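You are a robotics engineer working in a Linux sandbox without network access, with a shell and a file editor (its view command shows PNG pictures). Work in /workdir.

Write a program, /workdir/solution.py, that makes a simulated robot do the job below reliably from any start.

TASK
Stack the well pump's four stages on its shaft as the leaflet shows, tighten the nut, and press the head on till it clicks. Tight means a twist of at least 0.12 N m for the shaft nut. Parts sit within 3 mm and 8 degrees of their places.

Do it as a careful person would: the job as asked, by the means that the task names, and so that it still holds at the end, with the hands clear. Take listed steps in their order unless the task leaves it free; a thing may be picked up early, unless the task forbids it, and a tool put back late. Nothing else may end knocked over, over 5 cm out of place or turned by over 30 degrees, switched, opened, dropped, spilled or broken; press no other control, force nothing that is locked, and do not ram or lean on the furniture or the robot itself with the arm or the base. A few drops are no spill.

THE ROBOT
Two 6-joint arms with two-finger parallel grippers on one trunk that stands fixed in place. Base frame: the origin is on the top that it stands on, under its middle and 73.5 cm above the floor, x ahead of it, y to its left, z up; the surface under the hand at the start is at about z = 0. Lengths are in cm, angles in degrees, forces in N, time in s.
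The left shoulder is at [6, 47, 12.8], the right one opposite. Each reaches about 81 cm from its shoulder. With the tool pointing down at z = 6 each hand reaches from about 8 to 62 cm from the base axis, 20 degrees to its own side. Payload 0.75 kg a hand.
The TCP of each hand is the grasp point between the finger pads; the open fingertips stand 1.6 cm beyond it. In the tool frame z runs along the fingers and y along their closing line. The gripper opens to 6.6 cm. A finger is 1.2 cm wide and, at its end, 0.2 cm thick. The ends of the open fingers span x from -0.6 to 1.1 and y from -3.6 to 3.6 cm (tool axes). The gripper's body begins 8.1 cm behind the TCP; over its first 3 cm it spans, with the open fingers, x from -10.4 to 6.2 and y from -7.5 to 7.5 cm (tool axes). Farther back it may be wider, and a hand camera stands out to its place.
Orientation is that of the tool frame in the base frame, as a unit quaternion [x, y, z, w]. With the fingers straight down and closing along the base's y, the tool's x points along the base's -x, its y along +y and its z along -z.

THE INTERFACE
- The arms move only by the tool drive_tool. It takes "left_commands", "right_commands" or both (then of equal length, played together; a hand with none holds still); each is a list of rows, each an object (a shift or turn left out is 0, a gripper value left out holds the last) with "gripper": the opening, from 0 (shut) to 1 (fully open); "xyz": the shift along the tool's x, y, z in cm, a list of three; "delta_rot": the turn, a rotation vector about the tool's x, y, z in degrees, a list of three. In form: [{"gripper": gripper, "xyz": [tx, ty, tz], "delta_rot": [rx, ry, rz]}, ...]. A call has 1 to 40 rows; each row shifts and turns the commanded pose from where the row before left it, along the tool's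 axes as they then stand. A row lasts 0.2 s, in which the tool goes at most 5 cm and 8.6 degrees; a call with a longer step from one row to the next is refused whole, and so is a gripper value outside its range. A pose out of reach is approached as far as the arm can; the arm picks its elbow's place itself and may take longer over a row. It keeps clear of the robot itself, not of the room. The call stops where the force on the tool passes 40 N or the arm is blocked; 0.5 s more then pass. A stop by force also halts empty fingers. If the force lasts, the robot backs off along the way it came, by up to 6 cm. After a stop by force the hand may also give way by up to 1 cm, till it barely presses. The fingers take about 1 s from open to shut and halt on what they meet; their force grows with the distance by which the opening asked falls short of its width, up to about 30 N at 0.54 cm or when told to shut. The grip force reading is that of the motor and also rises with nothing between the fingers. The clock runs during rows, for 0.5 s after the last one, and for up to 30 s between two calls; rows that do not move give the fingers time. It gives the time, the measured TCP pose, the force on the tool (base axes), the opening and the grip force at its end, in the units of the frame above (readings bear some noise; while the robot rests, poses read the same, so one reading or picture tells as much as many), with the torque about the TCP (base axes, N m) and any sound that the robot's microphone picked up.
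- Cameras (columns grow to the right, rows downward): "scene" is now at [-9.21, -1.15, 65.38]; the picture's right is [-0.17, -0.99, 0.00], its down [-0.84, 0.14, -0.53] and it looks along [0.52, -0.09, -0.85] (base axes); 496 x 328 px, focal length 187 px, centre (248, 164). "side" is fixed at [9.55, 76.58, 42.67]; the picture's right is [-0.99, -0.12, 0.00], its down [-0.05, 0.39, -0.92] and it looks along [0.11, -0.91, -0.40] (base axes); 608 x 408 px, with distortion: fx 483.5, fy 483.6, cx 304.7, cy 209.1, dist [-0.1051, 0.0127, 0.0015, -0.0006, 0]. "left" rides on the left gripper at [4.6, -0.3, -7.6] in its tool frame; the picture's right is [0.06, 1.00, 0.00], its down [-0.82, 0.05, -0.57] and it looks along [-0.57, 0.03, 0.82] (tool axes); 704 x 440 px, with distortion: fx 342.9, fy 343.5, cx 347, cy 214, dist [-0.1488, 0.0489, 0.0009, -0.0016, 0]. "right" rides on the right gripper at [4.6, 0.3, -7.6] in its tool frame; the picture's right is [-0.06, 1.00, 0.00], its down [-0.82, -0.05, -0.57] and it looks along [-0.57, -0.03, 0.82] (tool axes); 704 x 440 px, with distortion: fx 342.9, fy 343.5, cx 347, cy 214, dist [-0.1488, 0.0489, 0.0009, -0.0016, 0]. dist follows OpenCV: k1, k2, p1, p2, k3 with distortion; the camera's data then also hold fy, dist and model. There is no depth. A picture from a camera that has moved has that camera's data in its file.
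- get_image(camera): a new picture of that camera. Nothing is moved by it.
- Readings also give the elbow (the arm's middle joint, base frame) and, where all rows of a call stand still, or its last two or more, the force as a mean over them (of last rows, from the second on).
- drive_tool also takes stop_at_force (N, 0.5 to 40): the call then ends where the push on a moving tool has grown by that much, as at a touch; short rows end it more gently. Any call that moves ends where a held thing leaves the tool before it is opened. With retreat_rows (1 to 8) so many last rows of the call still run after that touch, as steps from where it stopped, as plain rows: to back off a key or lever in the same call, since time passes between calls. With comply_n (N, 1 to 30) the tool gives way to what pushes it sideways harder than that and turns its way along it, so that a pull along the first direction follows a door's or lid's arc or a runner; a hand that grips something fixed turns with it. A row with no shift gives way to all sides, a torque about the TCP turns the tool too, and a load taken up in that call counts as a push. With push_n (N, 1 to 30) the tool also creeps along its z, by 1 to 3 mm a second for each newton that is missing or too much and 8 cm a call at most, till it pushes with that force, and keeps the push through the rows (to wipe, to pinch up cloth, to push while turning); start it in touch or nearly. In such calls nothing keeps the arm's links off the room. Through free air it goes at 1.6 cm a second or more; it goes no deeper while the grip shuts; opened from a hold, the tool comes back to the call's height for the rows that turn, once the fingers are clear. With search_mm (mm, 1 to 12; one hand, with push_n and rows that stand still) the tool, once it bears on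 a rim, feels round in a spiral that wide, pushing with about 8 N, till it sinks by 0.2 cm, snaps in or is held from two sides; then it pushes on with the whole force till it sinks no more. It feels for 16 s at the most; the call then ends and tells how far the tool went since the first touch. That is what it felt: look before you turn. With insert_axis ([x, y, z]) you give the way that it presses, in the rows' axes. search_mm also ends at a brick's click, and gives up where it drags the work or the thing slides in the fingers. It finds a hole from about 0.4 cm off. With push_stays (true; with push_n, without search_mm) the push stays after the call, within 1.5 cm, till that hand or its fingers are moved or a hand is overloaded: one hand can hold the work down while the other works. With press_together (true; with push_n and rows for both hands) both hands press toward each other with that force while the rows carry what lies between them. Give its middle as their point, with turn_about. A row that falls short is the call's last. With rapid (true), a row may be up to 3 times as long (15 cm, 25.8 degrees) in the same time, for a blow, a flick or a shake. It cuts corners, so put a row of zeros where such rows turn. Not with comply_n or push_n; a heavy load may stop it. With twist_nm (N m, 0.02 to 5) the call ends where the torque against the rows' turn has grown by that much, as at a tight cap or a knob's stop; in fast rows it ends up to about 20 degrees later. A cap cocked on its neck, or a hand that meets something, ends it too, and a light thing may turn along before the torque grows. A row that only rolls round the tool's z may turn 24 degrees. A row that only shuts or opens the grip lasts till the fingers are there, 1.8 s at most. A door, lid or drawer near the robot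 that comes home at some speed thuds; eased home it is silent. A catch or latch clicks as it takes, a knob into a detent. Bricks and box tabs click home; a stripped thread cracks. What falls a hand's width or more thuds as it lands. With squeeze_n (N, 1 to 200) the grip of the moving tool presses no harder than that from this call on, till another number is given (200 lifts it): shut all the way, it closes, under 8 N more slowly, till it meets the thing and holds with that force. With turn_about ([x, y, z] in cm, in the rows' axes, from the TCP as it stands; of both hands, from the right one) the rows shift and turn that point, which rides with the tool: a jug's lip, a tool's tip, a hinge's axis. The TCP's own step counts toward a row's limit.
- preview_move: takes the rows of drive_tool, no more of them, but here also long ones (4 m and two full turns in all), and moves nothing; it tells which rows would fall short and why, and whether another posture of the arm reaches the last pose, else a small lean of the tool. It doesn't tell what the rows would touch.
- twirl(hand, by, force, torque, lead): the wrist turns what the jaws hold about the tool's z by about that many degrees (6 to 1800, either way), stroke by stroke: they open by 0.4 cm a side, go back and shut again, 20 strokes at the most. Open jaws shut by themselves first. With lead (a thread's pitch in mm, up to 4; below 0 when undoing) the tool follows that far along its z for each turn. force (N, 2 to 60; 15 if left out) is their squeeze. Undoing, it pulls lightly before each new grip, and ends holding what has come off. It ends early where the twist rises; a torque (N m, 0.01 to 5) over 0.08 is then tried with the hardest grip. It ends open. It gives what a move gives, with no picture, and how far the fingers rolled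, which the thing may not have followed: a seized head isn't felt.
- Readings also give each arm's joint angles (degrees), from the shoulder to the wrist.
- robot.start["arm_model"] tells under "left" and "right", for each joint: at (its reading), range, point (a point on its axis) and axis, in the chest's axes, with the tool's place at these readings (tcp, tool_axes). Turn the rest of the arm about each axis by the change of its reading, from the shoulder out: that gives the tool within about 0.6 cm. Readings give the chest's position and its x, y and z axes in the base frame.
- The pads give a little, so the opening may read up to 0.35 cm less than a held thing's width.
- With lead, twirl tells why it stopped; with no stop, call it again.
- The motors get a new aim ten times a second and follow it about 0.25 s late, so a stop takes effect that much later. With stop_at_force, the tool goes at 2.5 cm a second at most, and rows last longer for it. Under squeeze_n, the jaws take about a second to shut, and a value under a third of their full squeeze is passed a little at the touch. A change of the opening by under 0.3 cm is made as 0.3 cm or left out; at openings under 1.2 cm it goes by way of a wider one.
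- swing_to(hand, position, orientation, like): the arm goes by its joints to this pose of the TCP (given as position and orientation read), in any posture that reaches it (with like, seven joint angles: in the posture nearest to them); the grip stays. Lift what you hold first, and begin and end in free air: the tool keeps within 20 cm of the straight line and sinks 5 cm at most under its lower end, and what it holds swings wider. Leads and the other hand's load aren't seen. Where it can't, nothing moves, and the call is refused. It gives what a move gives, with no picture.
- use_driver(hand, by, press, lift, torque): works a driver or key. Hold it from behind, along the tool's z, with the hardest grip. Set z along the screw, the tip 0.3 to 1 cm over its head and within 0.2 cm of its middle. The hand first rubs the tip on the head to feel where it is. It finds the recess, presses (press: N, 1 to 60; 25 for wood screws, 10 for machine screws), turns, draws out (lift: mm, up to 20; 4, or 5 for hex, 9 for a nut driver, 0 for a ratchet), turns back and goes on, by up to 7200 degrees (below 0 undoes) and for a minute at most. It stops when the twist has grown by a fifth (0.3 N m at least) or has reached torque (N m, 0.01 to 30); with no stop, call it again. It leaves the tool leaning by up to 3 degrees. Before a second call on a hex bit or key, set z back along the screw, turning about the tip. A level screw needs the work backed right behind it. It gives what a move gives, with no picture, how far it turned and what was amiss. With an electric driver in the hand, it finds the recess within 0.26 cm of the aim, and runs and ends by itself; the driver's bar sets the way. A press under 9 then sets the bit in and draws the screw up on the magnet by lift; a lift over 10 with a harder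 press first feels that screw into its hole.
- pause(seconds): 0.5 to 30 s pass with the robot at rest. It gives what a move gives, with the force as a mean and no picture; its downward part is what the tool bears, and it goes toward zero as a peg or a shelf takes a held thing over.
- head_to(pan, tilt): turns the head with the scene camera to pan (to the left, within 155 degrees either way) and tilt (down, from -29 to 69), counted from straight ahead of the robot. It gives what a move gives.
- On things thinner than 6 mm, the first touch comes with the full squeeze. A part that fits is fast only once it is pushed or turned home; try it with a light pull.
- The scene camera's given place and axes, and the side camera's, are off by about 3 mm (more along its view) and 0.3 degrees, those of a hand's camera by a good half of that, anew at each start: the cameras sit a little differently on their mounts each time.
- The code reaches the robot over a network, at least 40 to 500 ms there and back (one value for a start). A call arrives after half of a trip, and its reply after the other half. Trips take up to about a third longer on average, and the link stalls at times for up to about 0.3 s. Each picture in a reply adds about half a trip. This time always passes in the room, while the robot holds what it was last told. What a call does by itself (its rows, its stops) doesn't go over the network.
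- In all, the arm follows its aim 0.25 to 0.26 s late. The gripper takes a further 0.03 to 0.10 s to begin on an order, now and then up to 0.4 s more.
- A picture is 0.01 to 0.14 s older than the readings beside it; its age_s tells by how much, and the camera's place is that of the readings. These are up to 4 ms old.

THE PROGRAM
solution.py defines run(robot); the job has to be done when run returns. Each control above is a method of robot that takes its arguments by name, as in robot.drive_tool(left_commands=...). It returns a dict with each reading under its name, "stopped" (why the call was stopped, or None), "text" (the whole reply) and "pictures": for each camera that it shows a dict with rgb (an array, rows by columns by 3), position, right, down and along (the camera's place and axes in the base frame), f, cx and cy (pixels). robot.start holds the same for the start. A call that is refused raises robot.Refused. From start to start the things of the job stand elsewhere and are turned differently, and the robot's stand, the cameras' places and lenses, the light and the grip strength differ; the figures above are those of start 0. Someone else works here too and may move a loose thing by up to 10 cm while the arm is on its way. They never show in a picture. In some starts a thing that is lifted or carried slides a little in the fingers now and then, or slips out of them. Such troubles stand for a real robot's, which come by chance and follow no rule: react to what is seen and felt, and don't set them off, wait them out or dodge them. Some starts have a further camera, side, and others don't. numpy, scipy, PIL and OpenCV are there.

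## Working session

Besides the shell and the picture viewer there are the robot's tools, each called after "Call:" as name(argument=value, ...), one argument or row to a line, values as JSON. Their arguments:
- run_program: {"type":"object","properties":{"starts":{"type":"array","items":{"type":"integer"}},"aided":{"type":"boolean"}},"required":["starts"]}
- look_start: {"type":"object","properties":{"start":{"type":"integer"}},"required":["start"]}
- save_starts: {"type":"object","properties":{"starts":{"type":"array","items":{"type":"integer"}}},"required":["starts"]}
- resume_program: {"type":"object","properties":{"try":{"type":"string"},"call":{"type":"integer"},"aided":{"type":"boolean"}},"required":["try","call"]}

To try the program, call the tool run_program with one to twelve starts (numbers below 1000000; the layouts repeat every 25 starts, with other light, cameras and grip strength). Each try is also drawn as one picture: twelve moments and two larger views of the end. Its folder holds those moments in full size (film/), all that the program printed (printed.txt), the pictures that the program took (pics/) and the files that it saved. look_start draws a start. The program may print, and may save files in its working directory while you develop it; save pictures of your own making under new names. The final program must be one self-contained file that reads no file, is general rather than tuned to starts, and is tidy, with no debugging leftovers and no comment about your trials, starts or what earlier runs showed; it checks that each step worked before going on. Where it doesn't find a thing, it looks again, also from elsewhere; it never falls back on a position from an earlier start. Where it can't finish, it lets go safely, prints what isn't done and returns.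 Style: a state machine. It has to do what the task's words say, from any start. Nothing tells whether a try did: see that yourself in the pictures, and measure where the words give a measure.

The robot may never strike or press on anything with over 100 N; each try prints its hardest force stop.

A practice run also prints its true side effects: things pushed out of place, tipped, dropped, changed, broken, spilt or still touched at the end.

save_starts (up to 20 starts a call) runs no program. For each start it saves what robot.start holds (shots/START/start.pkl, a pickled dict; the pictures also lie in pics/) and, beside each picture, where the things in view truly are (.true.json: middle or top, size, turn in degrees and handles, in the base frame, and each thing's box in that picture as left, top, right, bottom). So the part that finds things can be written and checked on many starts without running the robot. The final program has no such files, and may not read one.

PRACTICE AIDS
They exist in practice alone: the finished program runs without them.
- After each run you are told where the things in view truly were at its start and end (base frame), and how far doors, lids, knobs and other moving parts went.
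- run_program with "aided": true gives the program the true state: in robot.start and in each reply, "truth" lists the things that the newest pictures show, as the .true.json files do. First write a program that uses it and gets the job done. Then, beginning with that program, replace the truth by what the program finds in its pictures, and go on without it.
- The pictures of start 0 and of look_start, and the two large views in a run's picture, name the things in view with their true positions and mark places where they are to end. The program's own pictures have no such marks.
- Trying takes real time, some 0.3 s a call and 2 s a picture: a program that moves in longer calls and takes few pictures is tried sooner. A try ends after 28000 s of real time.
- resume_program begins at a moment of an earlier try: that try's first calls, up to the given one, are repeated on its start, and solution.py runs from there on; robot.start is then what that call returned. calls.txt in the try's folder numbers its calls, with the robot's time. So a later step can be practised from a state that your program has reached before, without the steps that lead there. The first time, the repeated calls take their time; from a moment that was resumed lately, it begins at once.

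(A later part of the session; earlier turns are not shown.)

```bash
cd /workdir; ls; wc -l src/* dev/*; cat src/10_basics.py src/20_view.py
```

```text
an3.py
an3_1.pkl
an3_4.pkl
an3_6.pkl
an4.py
ba0.pkl
ba0.py
ba1.pkl
ba1.py
ba2.py
ba3.py
build.sh
cov.py
cov2.py
dbg.py
det0.py
det1.py
dev
dry.py
ed.py
env.py
fake.py
fing.py
fing2.py
fr.py
fr2.py
g1.py
g2.py
g3.py
g4.py
kin.py
m_scene.png
m_side.png
pics
res.sh
runs
shots
solution.py
src
start0
t_cal.py
t_plan.py
tools.py
tr.py
v.png
v2.png
vis0.py
  157 src/10_basics.py
  111 src/20_view.py
  292 src/30_arm.py
  113 src/40_pump.py
  165 src/50_parts.py
  193 src/60_room.py
   87 src/70_search.py
  215 src/80_job.py
    2 dev/_p.py
   12 dev/a1.py
   10 dev/a2.py
   30 dev/base.py
   71 dev/common.py
   11 dev/e1.py
   23 dev/e2.py
   39 dev/e3.py
   44 dev/e4.py
   63 dev/e5.py
   28 dev/e6.py
   25 dev/e7.py
   28 dev/e8.py
   61 dev/n1.py
   91 dev/n2.py
   62 dev/n3.py
    3 dev/r.py
    8 dev/s1.py
 1944 total
"""Builds the four-stage well pump: stacks the parts, tightens the nut, presses the head on.

Lengths are in cm and angles in radians unless a name says otherwise.  The world frame is the
base frame as tied to the pump: each arm is calibrated against the pump with its own camera.
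"""
from dataclasses import dataclass, field, replace
from functools import lru_cache

import cv2
import numpy as np
from scipy.spatial.transform import Rotation

DEG = np.pi / 180
UP = np.array([0.0, 0.0, 1.0])


class Trouble(Exception):
    """A step did not work."""


class Stopped(Trouble):
    """The robot ended a move early."""


# ---------------------------------------------------------------- geometry

def vec(*values):
    return np.array(values, float)


def unit(v):
    return v / np.maximum(np.linalg.norm(v, axis=-1, keepdims=True), 1e-12)


def dist(a, b):
    return float(np.linalg.norm(np.subtract(a, b)))


def wrap(angle, period=2 * np.pi):
    return (angle + period / 2) % period - period / 2


def rot_x(a):
    return np.array([[1, 0, 0], [0, np.cos(a), -np.sin(a)], [0, np.sin(a), np.cos(a)]])


def rot_y(a):
    return np.array([[np.cos(a), 0, np.sin(a)], [0, 1, 0], [-np.sin(a), 0, np.cos(a)]])


def rot_z(a):
    return np.array([[np.cos(a), -np.sin(a), 0], [np.sin(a), np.cos(a), 0], [0, 0, 1]])


def rot(v):
    return cv2.Rodrigues(np.asarray(v, float))[0]


def rot_vector(R):
    return Rotation.from_matrix(R).as_rotvec()


def turn_onto(a, b):
    """The least rotation that takes direction a to direction b."""
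    axis = np.cross(a, b)
    return rot(unit(axis) * np.arctan2(np.linalg.norm(axis), a @ b))


def heading_of(v):
    return float(np.arctan2(v[1], v[0]))


def hand_axes(heading, tilt):
    """Tool axes with the fingers pointing down and leaning by `tilt` toward `heading`."""
    return rot_z(heading) @ rot_y(np.pi - tilt)


@dataclass
class Pose:
    p: np.ndarray
    R: np.ndarray = field(default_factory=lambda: np.eye(3))

    def __mul__(self, other):
        return Pose(self.p + self.R @ other.p, self.R @ other.R)

    def __call__(self, points):
        return np.asarray(points, float) @ self.R.T + self.p

    @property
    def inverse(self):
        return Pose(-self.R.T @ self.p, self.R.T)

    @property
    def axis(self):
        return self.R[:, 2]

    def shifted(self, by):
        return Pose(self.p + by, self.R)

    def nudged(self, x):
        """Shifted by x[:3] and turned by x[3:6], both in the axes of the outer frame."""
        return Pose(self.p + x[:3], rot(x[3:6]) @ self.R)

    def offset_from(self, other):
        return np.r_[self.p - other.p, rot_vector(self.R @ other.R.T)]


def jacobian(function, x, step=1e-5):
    y = function(x)
    return y, np.stack([(function(x + step * e) - y) / step for e in np.eye(len(x))], -1)


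def level_shifts(reach, step):
    """Horizontal shifts on a grid within a circle."""
    steps = step * np.arange(-int(reach / step), int(reach / step) + 1)
    shifts = np.stack(np.meshgrid(steps, steps, [0]), -1).reshape(-1, 3)
    return shifts[np.linalg.norm(shifts, axis=1) <= reach]


# Outlines are arrays [n, 2, 3]: a point on an edge and a second one just along that edge.

def arc(radius, z, count=36, middle=0.0, span=2 * np.pi, centre=(0, 0)):
    a = middle + span * ((np.arange(count) + 0.5) / count - 0.5)
    a = np.stack([a, a + 0.01], 1)
    return np.stack([centre[0] + radius * np.cos(a), centre[1] + radius * np.sin(a), z + 0 * a], -1)


def line(a, b, count=12):
    t = (np.arange(count) + 0.5) / count
    return np.asarray(a, float) + np.stack([t, t + 1e-3], 1)[..., None] * np.subtract(b, a)


def hexagon(flats, z, count=6):
    """A hexagon with a corner on the x axis; the ends of its sides are left out."""
    c = [rot_z(k * 60 * DEG) @ vec(flats / np.sqrt(3), 0, z) for k in range(7)]
    return np.concatenate([line(0.9 * a + 0.1 * b, 0.1 * a + 0.9 * b, count) for a, b in zip(c, c[1:])])


def flanks(radius, low, high, eye, count=8):
    """The two straight sides of a cylinder round the z axis, as seen from `eye`."""
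    spread = np.arccos(min(radius / max(np.hypot(*eye[:2]), 1e-6), 1))
    feet = [rot_z(heading_of(eye) + s * spread) @ vec(radius, 0, 0) for s in (-1, 1)]
    return np.concatenate([line(f + low * UP, f + high * UP, count) for f in feet])


def behind_cylinder(points, eye, radius, low, high):
    """Which points a cylinder round the z axis hides from `eye`."""
    ray = eye - points
    a = np.maximum((ray[:, :2] ** 2).sum(1), 1e-9)
    b = (ray[:, :2] * points[:, :2]).sum(1) / a
    root = b * b - ((points[:, :2] ** 2).sum(1) - radius ** 2) / a
    half = np.sqrt(np.maximum(root, 0))
    caps = (vec(low, high)[:, None] - points[:, 2]) / np.where(np.abs(ray[:, 2]) < 1e-6, 1e-6, ray[:, 2])
    enter = np.maximum(np.maximum(-b - half, caps.min(0)), 0.01)
    return (root > 0) & (enter < np.minimum(np.minimum(-b + half, caps.max(0)), 1))


# ---------------------------------------------------------------- pictures

@dataclass
class Fit:
    x: np.ndarray
    information: np.ndarray
    support: float          # share of the visible outline that lies on an edge
    seen: int               # number of outline points in view


class View:
    """A picture with its lens and its camera's pose; measures outlines against its edges."""

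    def __init__(self, picture, pose=None):
        self.rgb = np.asarray(picture["rgb"])
        self.focal = vec(picture["f"], picture.get("fy", picture["f"]))
        self.centre = vec(picture["cx"], picture["cy"])
        self.lens = np.asarray(picture.get("dist", np.zeros(5)), float)
        axes = np.array([picture["right"], picture["down"], picture["along"]], float).T
        self.pose = pose or Pose(np.array(picture["position"], float), axes)
        self.open = np.zeros(self.rgb.shape[:2], np.float32)
        self.open[3:-3, 3:-3] = 1
        self.light = self.rgb * np.float32(0.65 / np.percentile(self.rgb.max(2), 90))
        self.slopes = {}

    def pixels(self, points):
        """Pixels of points given in the camera's frame."""
        depth = np.maximum(points[..., 2], 1e-3)
        x, y = np.clip(points[..., 0] / depth, -2, 2), np.clip(points[..., 1] / depth, -2, 2)
        k, rr = self.lens, x * x + y * y
        gain = 1 + rr * (k[0] + rr * (k[1] + rr * k[4]))
        return np.stack([x * gain + 2 * k[2] * x * y + k[3] * (rr + 2 * x * x),
                         y * gain + k[2] * (rr + 2 * y * y) + 2 * k[3] * x * y], -1) * self.focal + self.centre

    def project(self, points):
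        return self.pixels(self.pose.inverse(points))

    def ground(self, pixels, z):
        """The world points at height z that these pixels show."""
        matrix = np.array([[self.focal[0], 0, self.centre[0]], [0, self.focal[1], self.centre[1]], [0, 0, 1]])
        flat = cv2.undistortPoints(np.reshape(pixels, (-1, 1, 2)).astype(float), matrix, self.lens)[:, 0]
        rays = np.c_[flat, np.ones(len(flat))] @ self.pose.R.T
        return self.pose.p + rays * ((z - self.pose.p[2]) / np.minimum(rays[:, 2:], -1e-3))

    @staticmethod
    def sample(image, pixels):
        shape = pixels.shape[:-1]
        where = pixels.reshape(shape[0], -1, 2).astype(np.float32)
        return cv2.remap(image, where, None, cv2.INTER_LINEAR).reshape(shape + image.shape[2:])

    def shows(self, pixels):
        return self.sample(self.open, pixels) > 0.99

    def slope(self, pixels, blur):
        """Colour gradients along x and y, and the gain that evens out dark and bright places."""
        if blur not in self.slopes:
            soft = cv2.GaussianBlur(self.light, (0, 0), blur)
            self.slopes[blur] = [cv2.Scharr(soft, -1, 1, 0), cv2.Scharr(soft, -1, 0, 1),
                                 np.float32(np.hypot(blur, 1) / 80) / np.sqrt(soft.mean(2) + 0.01)]
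        return [self.sample(g, pixels) for g in self.slopes[blur]]

    @staticmethod
    def normals(pixels):
        return unit(pixels[..., 1, :] - pixels[..., 0, :])[..., ::-1] * vec(1, -1)

    def match(self, outlines, blur=1.5, scale=0.02):
        """How well each of many outlines [m, n, 2, 3] (camera frame) lies along edges, 0 to 1."""
        scores = []
        for first in range(0, len(outlines), 2000):
            pixels = self.pixels(outlines[first:first + 2000].astype(np.float32))
            n, at = self.normals(pixels).astype(np.float32), pixels[..., 0, :]
            gx, gy, gain = self.slope(at, blur)
            across = gain * np.linalg.norm(gx * n[..., :1] + gy * n[..., 1:], axis=-1)
            along = gain * np.linalg.norm(gx * n[..., 1:] - gy * n[..., :1], axis=-1)
            visible = self.shows(at)
            value = np.maximum(across - along, 0) / (across + scale) * visible
            scores.append(value.sum(1) / np.maximum(visible.sum(1), 0.6 * visible.shape[1]))
        return np.concatenate(scores)

    def nearest_edges(self, at, n, reach):
        """Distance along n to the best edge within reach, and that edge's strength."""
        t = np.arange(-reach - 1, reach + 1.01, 0.5)
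        gx, gy, gain = self.slope(at[:, None] + t[:, None] * n[:, None], 0.7)
        s = np.linalg.norm(gx * n[:, None, :1] + gy * n[:, None, 1:], axis=-1)
        peaks = np.zeros_like(s)
        peaks[:, 2:-2] = (gain * s)[:, 2:-2] * (s[:, 2:-2] >= s[:, 1:-3]) * (s[:, 2:-2] > s[:, 3:-1])
        best = np.clip(np.argmax(peaks * np.exp(-(t / reach) ** 2), 1), 2, len(t) - 3)
        rows = np.arange(len(at))
        a, b, c = s[rows, best - 2], s[rows, best], s[rows, best + 2]
        return t[best] + np.clip(0.5 * (a - c) / np.minimum(a - 2 * b + c, -1e-6), -0.5, 0.5), peaks[rows, best]

    def fit(self, outline, x, spread, reaches=(4, 3, 2, 2, 1.5), faint=0.01):
        """Moves outline(x) (camera frame) onto the edges; x is expected within `spread` of zero."""
        x, prior = np.array(x, float), np.diag(np.asarray(spread, float) ** -2)
        for reach in reaches:
            pixels = self.pixels(outline(x))
            at, n = pixels[:, 0], self.normals(pixels)
            visible = self.shows(at)
            gap, strength = self.nearest_edges(at, n, reach)
            _, J = jacobian(lambda z: (self.pixels(outline(z)[:, 0]) * n).sum(1), x)
            trust = visible * (strength > faint) * strength / (strength + faint) / 0.5 ** 2
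            step = np.zeros(len(x))
            for width in (reach / 2, reach / 4, reach / 4):
                weight = trust / (1 + ((gap - J @ step) / width) ** 2) ** 1.5
                information = J.T @ (J * weight[:, None])
                step = np.linalg.solve(information + prior, J.T @ (weight * gap) - prior @ x)
            x += step
        hits = (trust > 0) & (np.abs(gap - J @ step) < 0.7)
        return Fit(x, information, hits.sum() / max(visible.sum(), 1), int(visible.sum()))
```

```bash
cd /workdir; cat src/30_arm.py
```

```text
# ---------------------------------------------------------------- arms

UPPER_ARM, FOREARM, HAND = 30.585, 30.0, 19.97
UPPER_ARM_LEAN = 11.227 * DEG
STRETCH = 59.7                  # farthest that the wrist is taken from the shoulder
JAW = 6.6                       # widest opening
PAD = vec(0.31, 0, 1.6)         # the point between the fingertips, in the tool frame
TOOL_IN_WRIST = np.array([[0.0, 0, 1], [0, 1, 0], [-1, 0, 0]])
STIFFNESS = vec(43, 265, 227, 10.4, 37, 10.4)       # of the joints, N m per radian
LIMITS = DEG * np.array([[-170, -95, 12, -160, 10, -165], [170, 66, 162, 160, 121, 165]])
# A finger in the tool frame, y counted from its inner face: the two corners of its end,
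# a point up its far edge and two points on its outer contour.
FINGER = np.array([[0.757, 0, 1.6], [-0.138, 0, 1.6], [-1.789, 0.458, -2.899],
                   [0.853, 0.276, 1.495], [1.561, 1.753, -2.0]])
CAMERA_IN_TOOL = {"left": Pose(vec(4.65, -0.30, -7.62), rot(DEG * vec(-28.1, -26.42, 83.6))),
                  "right": Pose(vec(4.61, 0.31, -7.58), rot(DEG * vec(-26.9, -28.5, 90.2)))}
# Expected size of an arm's errors: joint zeros, shift of the arm, shift and turn of its camera.
ERROR_SPREAD = np.r_[DEG * vec(2, 0.5, 0.5, 3, 3, 3), [1.2] * 3, [0.16] * 3, [0.16 * DEG] * 3]


def finger_points(opening, side):
    return (FINGER + vec(0, opening / 2, 0)) * vec(1, side, 1)


class Arm:
    """Kinematics, calibration and motion of one arm.

    Joint vectors are the motors' angles, signed alike for both arms; poses are true poses.
    """

    def __init__(self, robot, side):
        self.robot, self.side = robot, side
        model = robot.start["arm_model"][side]
        self.sign = np.sign(model["axis"][0][2])
        self.shoulder = np.add(model["point"][1], robot.start["chest position"]).round(1)
        self.errors = np.zeros(len(ERROR_SPREAD))
        self.sightings = []
        self.finger_fit = None
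        self.read(robot.start)
        self.aim = self.joints.copy()       # where the motors are told to be
        self.target = self.joints.copy()    # where the last move was meant to end
        self.bias = np.zeros(6)             # learnt correction of the aim's lead

    # -- kinematics

    def chain(self, q):
        """Elbow, wrist and tool pose of an arm without errors."""
        base = rot_z(q[0])
        elbow = self.shoulder + base @ rot_y(q[1] + UPPER_ARM_LEAN) @ (UPPER_ARM * UP)
        fore = base @ rot_y(q[1] + q[2] - np.pi / 2)
        wrist = elbow + FOREARM * fore[:, 0]
        R = fore @ rot_x(q[3]) @ rot_y(q[4]) @ rot_x(q[5]) @ TOOL_IN_WRIST
        return elbow, wrist, Pose(wrist + HAND * R[:, 2], R)

    def tool_at(self, q, errors=None):
        errors = self.errors if errors is None else errors
        return self.chain(q + errors[:6])[2].shifted(errors[6:9])

    def camera_mount(self, errors=None):
        return CAMERA_IN_TOOL[self.side].nudged((self.errors if errors is None else errors)[9:])

    def camera_at(self, q, errors=None):
        return self.tool_at(q, errors) * self.camera_mount(errors)

    def solve(self, pose, spare=0.0):
        """Joints that bring the tool to a pose, or None."""
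        wrist = pose.p - self.errors[6:9] - HAND * pose.axis - self.shoulder
        reach = np.linalg.norm(wrist)
        if not 14 < reach < STRETCH - spare or np.hypot(*wrist[:2]) < 10:
            return None
        lean = np.arctan2(np.hypot(*wrist[:2]), wrist[2])
        inner = np.arccos((reach ** 2 + UPPER_ARM ** 2 - FOREARM ** 2) / (2 * reach * UPPER_ARM))
        bend = np.arccos((reach ** 2 - UPPER_ARM ** 2 - FOREARM ** 2) / (2 * UPPER_ARM * FOREARM))
        q = [heading_of(wrist), lean - inner - UPPER_ARM_LEAN, bend + UPPER_ARM_LEAN]
        M = (rot_z(q[0]) @ rot_y(q[1] + q[2] - np.pi / 2)).T @ pose.R @ TOOL_IN_WRIST.T
        q += [np.arctan2(M[1, 0], -M[2, 0]), np.arccos(np.clip(M[0, 0], -1, 1)), np.arctan2(M[0, 1], M[0, 2])]
        q = np.array(q) - self.errors[:6]
        return q if np.all((LIMITS[0] < q) & (q < LIMITS[1])) else None

    def raised(self, q, height):
        """The same posture with the tool up at a height: lifted straight, or else from the shoulder."""
        tool = self.tool_at(q)
        rise = max(height - tool.p[2], 0)
        lifted = self.solve(tool.shifted(rise * UP))
        return lifted if lifted is not None else q - vec(0, rise / dist(tool.p[:2], self.shoulder[:2]), 0, 0, 0, 0)

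    def bearing(self, point):
        return heading_of(np.subtract(point[:2], self.shoulder[:2]))

    @property
    def tool(self):
        return self.tool_at(self.joints)

    # -- readings

    def read(self, reply):
        """Takes in a reply; the finer pose reading sharpens the rounded joint angles."""
        self.reply = reply
        q = DEG * np.array(reply[self.side + "_joint angles"])[[0, 1, 3, 4, 5, 6]]
        q[[0, 3, 5]] *= self.sign
        told = Pose(np.array(reply[self.side + "_position"], float),
                    Rotation.from_quat(reply[self.side + "_orientation"]).as_matrix())
        scale = np.r_[[0.008] * 3, [0.0007] * 3]
        miss, J = jacobian(lambda z: self.chain(z)[2].offset_from(told) / scale, q)
        self.joints = q - np.linalg.solve(J.T @ J + np.eye(6) / 0.0006 ** 2, J.T @ miss)
        self.opening = reply[self.side + "_gripper_width"]
        return reply

    def look(self):
        """A picture from the hand's camera with the fingers masked out."""
        reply = self.robot.get_image(camera=self.side)
        if self.side + "_position" in reply:
            self.read(reply)
        view = View(reply["pictures"][self.side], self.camera_at(self.joints))
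        view.joints, view.opening = self.joints.copy(), self.opening
        if self.finger_fit:
            self.mask_fingers(view)
        return view

    def mask_fingers(self, view):
        height, width = view.open.shape
        for side in (-1, 1):
            near, far, up, tip, back = finger_points(view.opening, side)
            contour = np.r_[np.linspace(back, tip, 6), [near], np.linspace(far, far + 1.4 * (up - far), 8)]
            pixels = view.pixels(self.camera_mount().inverse(contour))
            rim = width * (0.5 + side)
            shape = np.r_[[[rim, pixels[0, 1]]], pixels, [[pixels[-1, 0], height], [rim, height]]].round()
            cv2.fillPoly(view.open, [shape.astype(np.int32)], 0)
            cv2.polylines(view.open, [shape.astype(np.int32)], True, 0, 7)
        if view.opening < 4.5:
            view.open[int(0.8 * height):] = 0

    # -- calibration

    def find_fingers(self, view):
        """Measures where the camera sits on the hand from the edges of the fingers."""
        edges = []
        for side in (-1, 1):
            near, far, up, tip, back = finger_points(view.opening, side)
            for a, b, count in ((near, far, 12), (far, up, 20), (tip, back, 16)):
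                edges.append(line(a + 0.15 * unit(b - a), b - 0.1 * unit(b - a), count))
        edges, mount = np.concatenate(edges), CAMERA_IN_TOOL[self.side]
        steps = np.linspace(-0.5, 0.5, 11)
        shifts = np.stack(np.meshgrid(steps, steps, steps), -1).reshape(-1, 3)
        best = shifts[np.argmax(view.match(mount.inverse(edges - shifts[:, None, None]), 2.5, 0.1))]
        fit = view.fit(lambda x: mount.nudged(x).inverse(edges), np.r_[best, 0, 0, 0], ERROR_SPREAD[9:],
                       (6, 4, 3, 2, 2), faint=0.03)
        if fit.support > 0.7:
            self.finger_fit = fit
            self.errors[9:] = fit.x
            view.pose = self.camera_at(view.joints)
            self.mask_fingers(view)

    def learn(self, view, camera, information):
        """Adds a measured camera pose and fits the arm's errors to all measured so far."""
        own_error = np.diag(np.r_[[0.025] * 3, [0.04 * DEG] * 3] ** 2)
        weight = np.linalg.inv(np.linalg.inv(information + 1e-4 * np.eye(6)) + own_error)
        self.sightings = self.sightings[:10] + self.sightings[10:][-9:] + [(view.joints, camera, weight)]
        for _ in range(3):
            H, b = np.diag(ERROR_SPREAD ** -2), -self.errors / ERROR_SPREAD ** 2
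            H[9:, 9:] += self.finger_fit.information
            b[9:] += self.finger_fit.information @ (self.finger_fit.x - self.errors[9:])
            terms = [(*jacobian(lambda e: self.camera_at(q, e).offset_from(seen), self.errors), w)
                     for q, seen, w in self.sightings]
            step = np.zeros(len(b))
            for limit in (1e9, 100, 30):
                trust = [1 / (1 + (m + J @ step) @ w @ (m + J @ step) / limit) for m, J, w in terms]
                step = np.linalg.solve(H + sum(t * J.T @ w @ J for t, (m, J, w) in zip(trust, terms)),
                                       b - sum(t * J.T @ w @ m for t, (m, J, w) in zip(trust, terms)))
            self.errors = self.errors + step
            if np.abs(step / ERROR_SPREAD).max() < 0.2:
                break

    # -- motion

    def lead(self, q, way):
        """By how much the aim has to lead the joints: against gravity and, going `way`, friction."""
        reach = dist(self.chain(q)[2].p[:2], self.shoulder[:2])
        sag = vec(0, -0.0195 * reach, -0.45, 0, 0, 0)
        friction = vec(0.12, 0.011 * reach, 0.25, 0.1, 0.08, 0.08)
        return DEG * (sag + way * friction) + self.bias

    def drive(self, aims, jaws=None, **options):
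        """Plays joint aims, one a row.  `jaws` is one opening in cm, or one for each row."""
        jaws = jaws if np.ndim(jaws) else [jaws] * len(aims)
        for first in range(0, len(aims), 40):
            rows, last = [], self.chain(self.aim)[2]
            for aim, opening in zip(aims[first:first + 40], jaws[first:first + 40]):
                pose = self.chain(aim)[2]
                step = last.inverse * pose
                rows.append({"xyz": step.p.round(5).tolist(),
                             "delta_rot": (rot_vector(step.R) / DEG).round(5).tolist()})
                if opening is not None:
                    rows[-1]["gripper"] = float(np.clip(opening / JAW, 0, 1))
                last = pose
            self.read(self.robot.drive_tool(**{self.side + "_commands": rows}, **options))
            self.aim = aim.copy()
            if self.reply["stopped"]:
                why = self.reply["stopped"]
                self.rest()
                raise Stopped(f"the {self.side} arm was stopped: {why}")
        return self.reply

    def rest(self):
        """Sets the aim to where the arm is, so that both sides agree on it again."""
        aim = self.joints + self.lead(self.joints, 0)
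        pose = self.chain(aim)[2]
        try:
            self.read(self.robot.swing_to(hand=self.side, position=pose.p.tolist(),
                                          orientation=Rotation.from_matrix(pose.R).as_quat().tolist()))
            self.aim = aim
        except self.robot.Refused:
            self.aim = self.joints.copy()

    def rows_along(self, aims, pace):
        """Row-sized steps through joint aims, easing in and out; pace 1 is the fastest."""
        fine = np.concatenate([np.linspace(a, b, 9)[1:] for a, b in zip([self.aim] + aims, aims)])
        fine = np.r_[[self.aim], fine]
        poses = [self.chain(q)[2] for q in fine]
        moves = np.array([b.offset_from(a) for a, b in zip(poses, poses[1:])])
        cost = np.max([np.linalg.norm(moves[:, :3], axis=1) / 4.2, np.linalg.norm(moves[:, 3:], axis=1) / (7.6 * DEG),
                       np.abs(np.diff(fine, axis=0)).max(1) / (11 * DEG)], 0) / pace
        along = np.r_[0, np.cumsum(cost + 1e-9)]
        speeds = np.ones(int(along[-1]) + 1)
        if along[-1] > 1:
            speeds = np.r_[0.4, speeds, 0.5, 0.15]
        marks = np.cumsum(speeds) / speeds.sum() * along[-1]
        return list(np.stack([np.interp(marks, along, column) for column in fine.T], 1))

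    def follow(self, path, pace=1.0, jaws=None, still=1, **options):
        """Moves through joint waypoints."""
        aims, way, last = [], np.zeros(6), self.joints
        for q in path:
            moving = np.abs(q - last) > 0.04 * DEG
            way, last = np.where(moving, np.sign(q - last), way), np.where(moving, q, last)
            aims.append(q + self.lead(q, way))
        self.target = path[-1]
        rows = self.rows_along(aims, pace)
        return self.drive(rows + [rows[-1]] * still, jaws, **options)

    def straight(self, start, goal, spacing=0.7):
        """Joint waypoints along a straight move."""
        move = goal.offset_from(start)
        count = int(np.linalg.norm(move[:3]) / spacing + np.linalg.norm(move[3:]) / (6 * DEG)) + 1
        return self.through([start.nudged(move * (k + 1) / count) for k in range(count)])

    def through(self, poses):
        path = [self.solve(pose, spare=-0.6) for pose in poses]
        if any(q is None for q in path):
            raise Trouble(f"a pose is out of the {self.side} arm's reach")
        return path

    def glide(self, *poses, pace=0.3, **options):
        """Moves in straight lines through poses."""
        path = [q for a, b in zip((self.tool,) + poses, poses) for q in self.straight(a, b)]
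        return self.follow(path, pace, **options)

    def trim(self):
        """Learns from the last move, made in free air, what lead the joints need."""
        miss = self.target - self.joints
        if np.abs(miss).max() > 4 * DEG:
            self.bias[:] = 0
            self.rest()
            raise Trouble(f"the {self.side} arm did not get where it was sent")
        self.bias = np.clip(self.bias + 0.5 * miss, -2 * DEG, 2 * DEG)

    def settle(self, goal, point, across, height=0.15, tries=8):
        """Corrects the arm till a point of the tool is within `across` and `height` of its goal."""
        def miss(q):
            tool = self.tool_at(q)
            return np.r_[(tool(point) - goal(point)) / vec(across, across, height),
                         rot_vector(tool.R @ goal.R.T) / (1.2 * DEG)]
        for _ in range(tries):
            error, J = jacobian(miss, self.joints)
            if max(np.hypot(*error[:2]), abs(error[2]), np.linalg.norm(error[3:])) < 1:
                return True
            step = -np.linalg.solve(J.T @ J + np.diag((DEG * vec(1, 1, 1, 4, 4, 4)) ** -2), J.T @ error)
            self.follow([self.joints + step], 0.5)
            self.trim()
        return False

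    def push(self, q, point, force):
        """From the posture q, leans on what a point of the tool touches with a force (N, world axes)."""
        _, J = jacobian(lambda z: self.tool_at(z)(point), q)
        give = J.T @ force / 100 / STIFFNESS
        rows = self.rows_along([q + self.lead(q, np.sign(give)) + give], 0.15)
        return self.drive(rows + [rows[-1]] * 3)

    def set_jaws(self, opening, still=0, **options):
        return self.drive([self.aim] * (1 + still), opening, **options)
```

```bash
cd /workdir; cat src/40_pump.py src/50_parts.py
```

```text
# ---------------------------------------------------------------- the pump

TRAY, TRAY_TOP = vec(16.35, 43.85), 1.2         # half sizes
PLATE, PLATE_FOOT, PLATE_TOP = vec(5.5, 7.0), 1.37, 2.3
BOLT, BOLT_TOP = vec(4.3, 5.8), 2.74
BARREL, BASE_SHOULDER = 3.0, 5.2                # radius of the stack and where it begins
HEX_TOP, SHAFT_TOP = 16.4, 18.2
CORNERS = np.array([[1, 1], [-1, 1], [-1, -1], [1, -1]])


def plate_outline(eye, count):
    """Contour of the pump's plate: of each side the lower edge if the eye faces it, else the upper."""
    sides = []
    for a, b in zip(CORNERS, np.roll(CORNERS, -1, 0)):
        out = (a + b) / 2
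        z = PLATE_FOOT if out @ eye[:2] > np.abs(out) @ PLATE else PLATE_TOP
        a, b = np.r_[a * PLATE, z], np.r_[b * PLATE, z]
        sides.append(line(0.96 * a + 0.04 * b, 0.04 * a + 0.96 * b, count))
    return np.concatenate(sides)


class Pump:
    """The pump's base: the landmark that ties both arms to one frame."""

    def __init__(self, pose):
        self.pose = pose
        self.shoulder = BASE_SHOULDER       # height of the barrel's rim so far

    def at(self, z):
        return self.pose.p + z * UP

    def on_tray(self, point):
        """How far a point lies within the edges of the pump's tray; negative if off it."""
        return np.min(TRAY - np.abs(self.pose.inverse(point)[..., :2]), -1)

    def outline(self, camera):
        eye = self.pose.inverse(camera.p)
        away = heading_of(-eye)
        edges = np.concatenate([plate_outline(eye, 20)]
                               + [arc(0.36, BOLT_TOP, 8, away, 4.4, BOLT * c) for c in CORNERS])
        edges = edges[~behind_cylinder(edges[:, 0], eye, BARREL + 0.3, 0, self.shoulder + 1.8)]
        edges = np.r_[edges, arc(BARREL, self.shoulder, 32, away, 3.8)]
        edges = edges[~behind_cylinder(edges[:, 0], eye, 0.9, 0, SHAFT_TOP + 0.3)]
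        return self.pose(edges)

    def find_tip(self, view, hidden):
        """Where the shaft's axis is seen, at the foot of the pump; `hidden` tells what a part covers."""
        eye = self.pose.inverse(view.pose.p)
        edges = self.pose(np.r_[arc(0.32, SHAFT_TOP, 14, heading_of(-eye), 2.4),
                                flanks(0.385, SHAFT_TOP - 1.2, SHAFT_TOP - 0.15, eye, 12)])
        edges = edges[~hidden(edges[:, 0])]
        if len(edges) < 12:
            return self.pose.p
        fit = view.fit(lambda x: view.pose.inverse(edges + x), np.zeros(3), (0.08, 0.08, 0.04), (4, 3, 2, 2))
        view.fit_of_tip = fit
        return self.pose.p + fit.x * vec(1, 1, 0) if fit.support > 0.6 else self.pose.p

    def sight(self, arm, view, doubt):
        """Measures the camera's pose against the pump, looking `doubt` radians round the expected one."""
        camera, x = view.pose, np.zeros(6)
        edges = self.outline(camera)
        if view.shows(view.project(edges[:, 0])).sum() < 50:
            return False
        if doubt > 0.5 * DEG:
            steps, rolls = np.arange(-doubt, doubt, 0.5 * DEG), np.linspace(-doubt, doubt, 5) * 0.7
            turns = np.stack(np.meshgrid(steps, steps, rolls), -1).reshape(-1, 3)
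            local = camera.inverse(edges[::2])
            scores = view.match(np.einsum("pkj,nji->npki", local, Rotation.from_rotvec(turns).as_matrix()), 2.5, 0.04)
            x[3:] = camera.R @ turns[np.argmax(scores)]
        spread = np.r_[[doubt * 12] * 3, [doubt] * 3]
        fit = view.fit(lambda z: camera.nudged(z).inverse(edges), x, spread,
                       (7, 5, 4, 3, 2, 2, 1.5) if doubt > 0.5 * DEG else (3, 2, 2, 1.5))
        view.fit_of_pump = fit
        if fit.support < 0.6 or fit.seen < 50:
            return False
        view.pose = camera.nudged(fit.x)
        anchored = np.linalg.solve(fit.information + 1e-4 * np.eye(6), fit.x / spread ** 2)
        arm.learn(view, camera.nudged(fit.x + anchored), fit.information)
        return True


def find_pump(view):
    """The pump's dark plate on the wooden tray in a scene picture, or None."""
    cell = 0.25
    xs, ys = np.arange(8, 64, cell), np.arange(-75, 75, cell)
    grid = np.stack([*np.meshgrid(xs, ys), np.full((len(ys), len(xs)), TRAY_TOP)], -1)
    top = view.sample(view.rgb, view.project(grid)).astype(np.float32)
    red, blue = top[..., 0], top[..., 2]
    wood = cv2.morphologyEx(((red > 1.35 * blue) & (red > 60)).astype(np.uint8), cv2.MORPH_OPEN, np.ones((13, 13)))
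    count, labels, stats, _ = cv2.connectedComponentsWithStats(wood)
    if count < 2:
        return None
    wood = labels == 1 + np.argmax(stats[1:, cv2.CC_STAT_AREA])
    box = cv2.boxPoints(cv2.minAreaRect(grid[wood][:, :2].astype(np.float32))).astype(float)
    tray = Pose(np.r_[box.mean(0), 0], rot_z(wrap(heading_of(box[1] - box[0]), np.pi / 2)))
    half = np.abs(tray.inverse(np.c_[box, np.zeros(4)])[0, :2])
    on_tray = np.all(np.abs(tray.inverse(grid)[..., :2]) < half - 1, -1)
    dark = (on_tray & (red < 1.15 * blue) & (red < 0.5 * np.median(red[wood]))).astype(np.float32)
    share = cv2.blur(dark, tuple((2 * PLATE / cell).astype(int)))
    if share.max() < 0.4 or half.prod() < 0.4 * TRAY.prod():
        return None
    guess = Pose(grid.reshape(-1, 3)[np.argmax(share)] * vec(1, 1, 0), tray.R)
    edges = guess(plate_outline(guess.inverse(view.pose.p), 16))
    shifts = level_shifts(3.5, cell)
    guess = guess.shifted(shifts[np.argmax(view.match(view.pose.inverse(edges + shifts[:, None, None]), 1, 0.1))])
    edges = plate_outline(guess.inverse(view.pose.p), 16)

    def placed(x):
        return guess.nudged(vec(x[0], x[1], 0, 0, 0, x[2]))
    fit = view.fit(lambda x: view.pose.inverse(placed(x)(edges)), np.zeros(3), (1, 1, 0.1), (2, 1.5, 1.5))
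    return Pump(placed(fit.x)) if fit.support > 0.6 else None


# ---------------------------------------------------------------- the parts

@dataclass(frozen=True)
class Kind:
    """A kind of part.  Its frame has the origin at the middle of its foot and z along its bore."""
    name: str
    radius: float
    height: float
    wall: float                 # height of its outer wall
    grip: float                 # height of the fingertips on it
    width: float                # between the fingers
    rings: tuple                # round edges seen from above: (radius, height)
    colour: tuple
    hexagon: float = 0.0        # width across the flats of the hexagon on its top
    keyed: bool = False         # its hexagon has to line up with the shaft's

    @property
    def large(self):
        return self.radius > 2

    @property
    def rolls(self):
        return self.height > self.radius and not self.large

    @property
    def gripped_by_flats(self):
        return self.width < 2 * self.radius

    def outline(self, eye):
        """Its edges as seen from `eye`, both in its own frame."""
        if not self.large and eye[2] < self.height / 2:
            return self.outline(self.upended(eye)) * vec(1, -1, -1) + self.height * UP
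        edges = [arc(radius, z, int(14 + 12 * radius)) for radius, z in self.rings]
        if self.hexagon:
            edges.append(hexagon(self.hexagon, self.height, int(4 + self.hexagon)))
        edges = np.concatenate(edges)
        crown = max([self.hexagon / 2] + [radius for radius, z in self.rings if z == self.height])
        edges = edges[~behind_cylinder(edges[:, 0], eye, crown, 0, self.height - 0.02)
                      | (np.hypot(*edges[:, 0, :2].T) < crown)]
        off_axis = np.hypot(*eye[:2])
        if self is NUT and off_axis > abs(eye[2]):
            corners = [rot_z(k * 60 * DEG) @ vec(self.radius, 0, 0) for k in range(7)]
            for a, b in zip(corners, corners[1:]):
                if unit(a + b) @ eye > self.radius:
                    edges = np.concatenate([edges, line(a, b, 4)] + [line(c, c + self.wall * UP, 5) for c in (a, b)])
        elif off_axis > self.radius + 0.3 * abs(eye[2]) and self.wall > 0.5 and self is not NUT:
            span = 2 * np.arccos(self.radius / off_axis)
            edges = np.r_[edges, arc(self.radius, 0, int(8 + 6 * self.radius), heading_of(eye), span)]
            if self is not IMPELLER:
                edges = np.r_[edges, flanks(self.radius, 0.1, self.wall - 0.1, eye, 6)]
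        return edges

    @property
    def upended(self):
        return Pose(self.height * UP, rot_x(np.pi))

    def cloud(self):
        return np.concatenate([arc(self.radius, z, 16)[:, 0] for z in (0, self.height)])


# Colours as ranges of saturation, redness and brightness, all in logarithms of the channels.
CREAM = (-0.1, -0.2, -0.55), (0.55, 0.1, 1.0)
GREY = (-0.3, -0.1, -2.5), (0.65, 0.1, 0.3)
BRONZE = (0.7, -0.04, -2.5), (2.0, 0.2, 0.3)
BRASS = (0.85, -0.6, -2.5), (2.5, -0.07, 0.3)

IMPELLER = Kind("impeller", 2.5, 1.2, 0.9, 0.15, 5.0, ((2.5, 0.9), (1.5, 0.9), (1.0, 1.2)), CREAM, 1.03, keyed=True)
SPACER = Kind("spacer", 0.8, 1.2, 1.2, 0.5, 1.6, ((0.79, 1.2), (0.63, 1.2)), GREY)
DIFFUSER = Kind("diffuser", 3.0, 2.8, 2.4, 1.1, 6.0, ((3.0, 2.4), (2.7, 2.8), (0.86, 2.8)), GREY)
BUSH = Kind("bush", 0.9, 1.6, 1.6, 0.6, 1.8, ((0.89, 1.6), (0.63, 1.6)), BRONZE)
SPIDER = Kind("spider", 3.0, 2.6, 2.05, 0.9, 6.0,
              ((2.97, 2.05), (2.68, 2.6), (2.3, 2.6), (1.44, 2.03), (1.2, 2.03), (0.94, 2.03)), GREY)
WASHER = Kind("washer", 0.9, 0.2, 0.2, -0.25, 1.8, ((0.89, 0.2), (0.44, 0.2)), GREY)
NUT = Kind("nut", 0.87, 1.6, 1.6, 0.7, 1.5, ((0.45, 1.6),), BRASS, 1.44)
HEAD = Kind("head", 3.0, 4.1, 2.17, 3.0, 3.6, ((3.0, 2.17), (2.75, 2.53), (1.3, 4.1)), BRASS, 3.62, keyed=True)
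KINDS = IMPELLER, SPACER, DIFFUSER, BUSH, SPIDER, WASHER, NUT, HEAD

# The leaflet's order, with the height at which each part's foot comes to sit.
STACK = [(kind, seat + 2.4 * stage) for stage in range(4)
         for kind, seat in ((IMPELLER, 5.7), (SPACER, 6.9), (DIFFUSER, 5.2))]
STACK += [(BUSH, 15.25), (SPIDER, 14.75), (WASHER, 16.8), (NUT, 17.0), (HEAD, 16.75)]


@dataclass(eq=False)
class Part:
    kind: Kind
    pose: Pose
    score: float = 0.0          # how well the last picture bore it out, 0 to 1

    @property
    def middle(self):
        return self.pose(self.kind.height / 2 * UP)

    @property
    def lying(self):
        return abs(self.pose.axis[2]) < 0.5

    def edges(self, view):
        return self.pose(self.kind.outline(self.pose.inverse(view.pose.p)))

    def hides(self, points, view):
        kind, local = self.kind, self.pose.inverse
        return behind_cylinder(local(points), local(view.pose.p), kind.radius + 0.1, -0.1, kind.height)

    def overlaps(self, other):
        return dist(self.middle[:2], other.middle[:2]) < 0.8 * (self.kind.radius + other.kind.radius)

    def off_colour(self, view):
        """By how much its colour in a picture is wrong for its kind."""
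        spots = np.concatenate([arc(share * self.kind.radius, 0, 24)[:, 0] for share in (0.3, 0.5, 0.7, 0.9)])
        red, green, blue = np.log(view.sample(view.light, view.project(self.middle + spots)) + 0.04).T
        vivid = np.argsort(red - blue)[-24:]
        colour = vec((red - blue)[vivid].mean(), (red - 1.5 * green + 0.5 * blue)[vivid].mean(), np.percentile(green, 75))
        return min(np.abs(colour - np.clip(colour, *self.kind.colour)) @ vec(0.6, 2.0, 0.5), 0.4)

    def slide(self, view, reach):
        """Shifts it to where its outline matches the picture best."""
        shifts = level_shifts(reach, reach / 5)
        blur = round(np.clip(0.13 * reach * view.focal[0] / dist(view.pose.p, self.middle), 1, 3))
        scores = view.match(view.pose.inverse(self.edges(view)) + (shifts @ view.pose.R)[:, None, None], blur)
        self.pose, self.score = self.pose.shifted(shifts[np.argmax(scores)]), scores.max()

    def best_of(self, view, poses, blur):
        """Takes on the pose whose outline matches the picture best."""
        edges = self.kind.outline(self.pose.inverse(view.pose.p))
        scores = view.match(np.array([(view.pose.inverse * pose)(edges) for pose in poses]), blur)
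        self.pose = poses[np.argmax(scores)]

    def refine(self, view, expected, frame, spread):
        """Fits the pose; it is expected within `spread` of `expected`, along and about a frame's axes."""
        edges, local = self.kind.outline(self.pose.inverse(view.pose.p)), frame.inverse * expected

        def placed(x):
            return frame * Pose(x[:3], rot(x[3:])) * local
        start = frame.inverse * self.pose * local.inverse
        fit = view.fit(lambda x: (view.pose.inverse * placed(x))(edges), np.r_[start.p, rot_vector(start.R)], spread)
        self.pose = placed(fit.x)
        sharp = view.match(view.pose.inverse(self.pose(edges))[None], 1.0)[0]
        self.score = (fit.support * min(fit.seen / len(edges) / 0.6, 1) + sharp) / 2

    def find_spin(self, view):
        if self.kind.hexagon:
            self.best_of(view, [self.pose * Pose(np.zeros(3), rot_z(a * DEG)) for a in range(-30, 30, 4)], 1.0)

    def locate(self, view):
        """Measures a resting part whose place is nearly known."""
        if not self.lying:
            self.find_spin(view)
        lean = (4 if self.kind.large else 0.5) * DEG
        self.refine(view, self.pose, Pose(self.middle), (0.5, 0.5, 0.1, lean, lean, 10 * DEG))
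        self.score -= self.off_colour(view)

    def locate_held(self, view, tool):
        """Measures a part between the fingers, where it may have slid and swung."""
        expected, across = self.pose, tool.R[:, 1]
        frame = Pose(tool(PAD), np.c_[unit(np.cross(across, expected.axis)), across,
                                      unit(expected.axis - across * (across @ expected.axis))])
        moves = [Pose(vec(x, 0, z), rot_y(a * DEG)) for x in np.linspace(-0.6, 0.6, 13)
                 for z in np.linspace(-0.6, 0.4, 6) for a in range(-18, 19, 6)]
        self.best_of(view, [frame * move * frame.inverse * expected for move in moves], 2.0)
        self.find_spin(view)
        spin = (10 if self.kind.hexagon else 0.1) * DEG
        self.refine(view, expected, frame, (0.2, 0.05, 0.12, 1.5 * DEG, 4 * DEG, spin))
```

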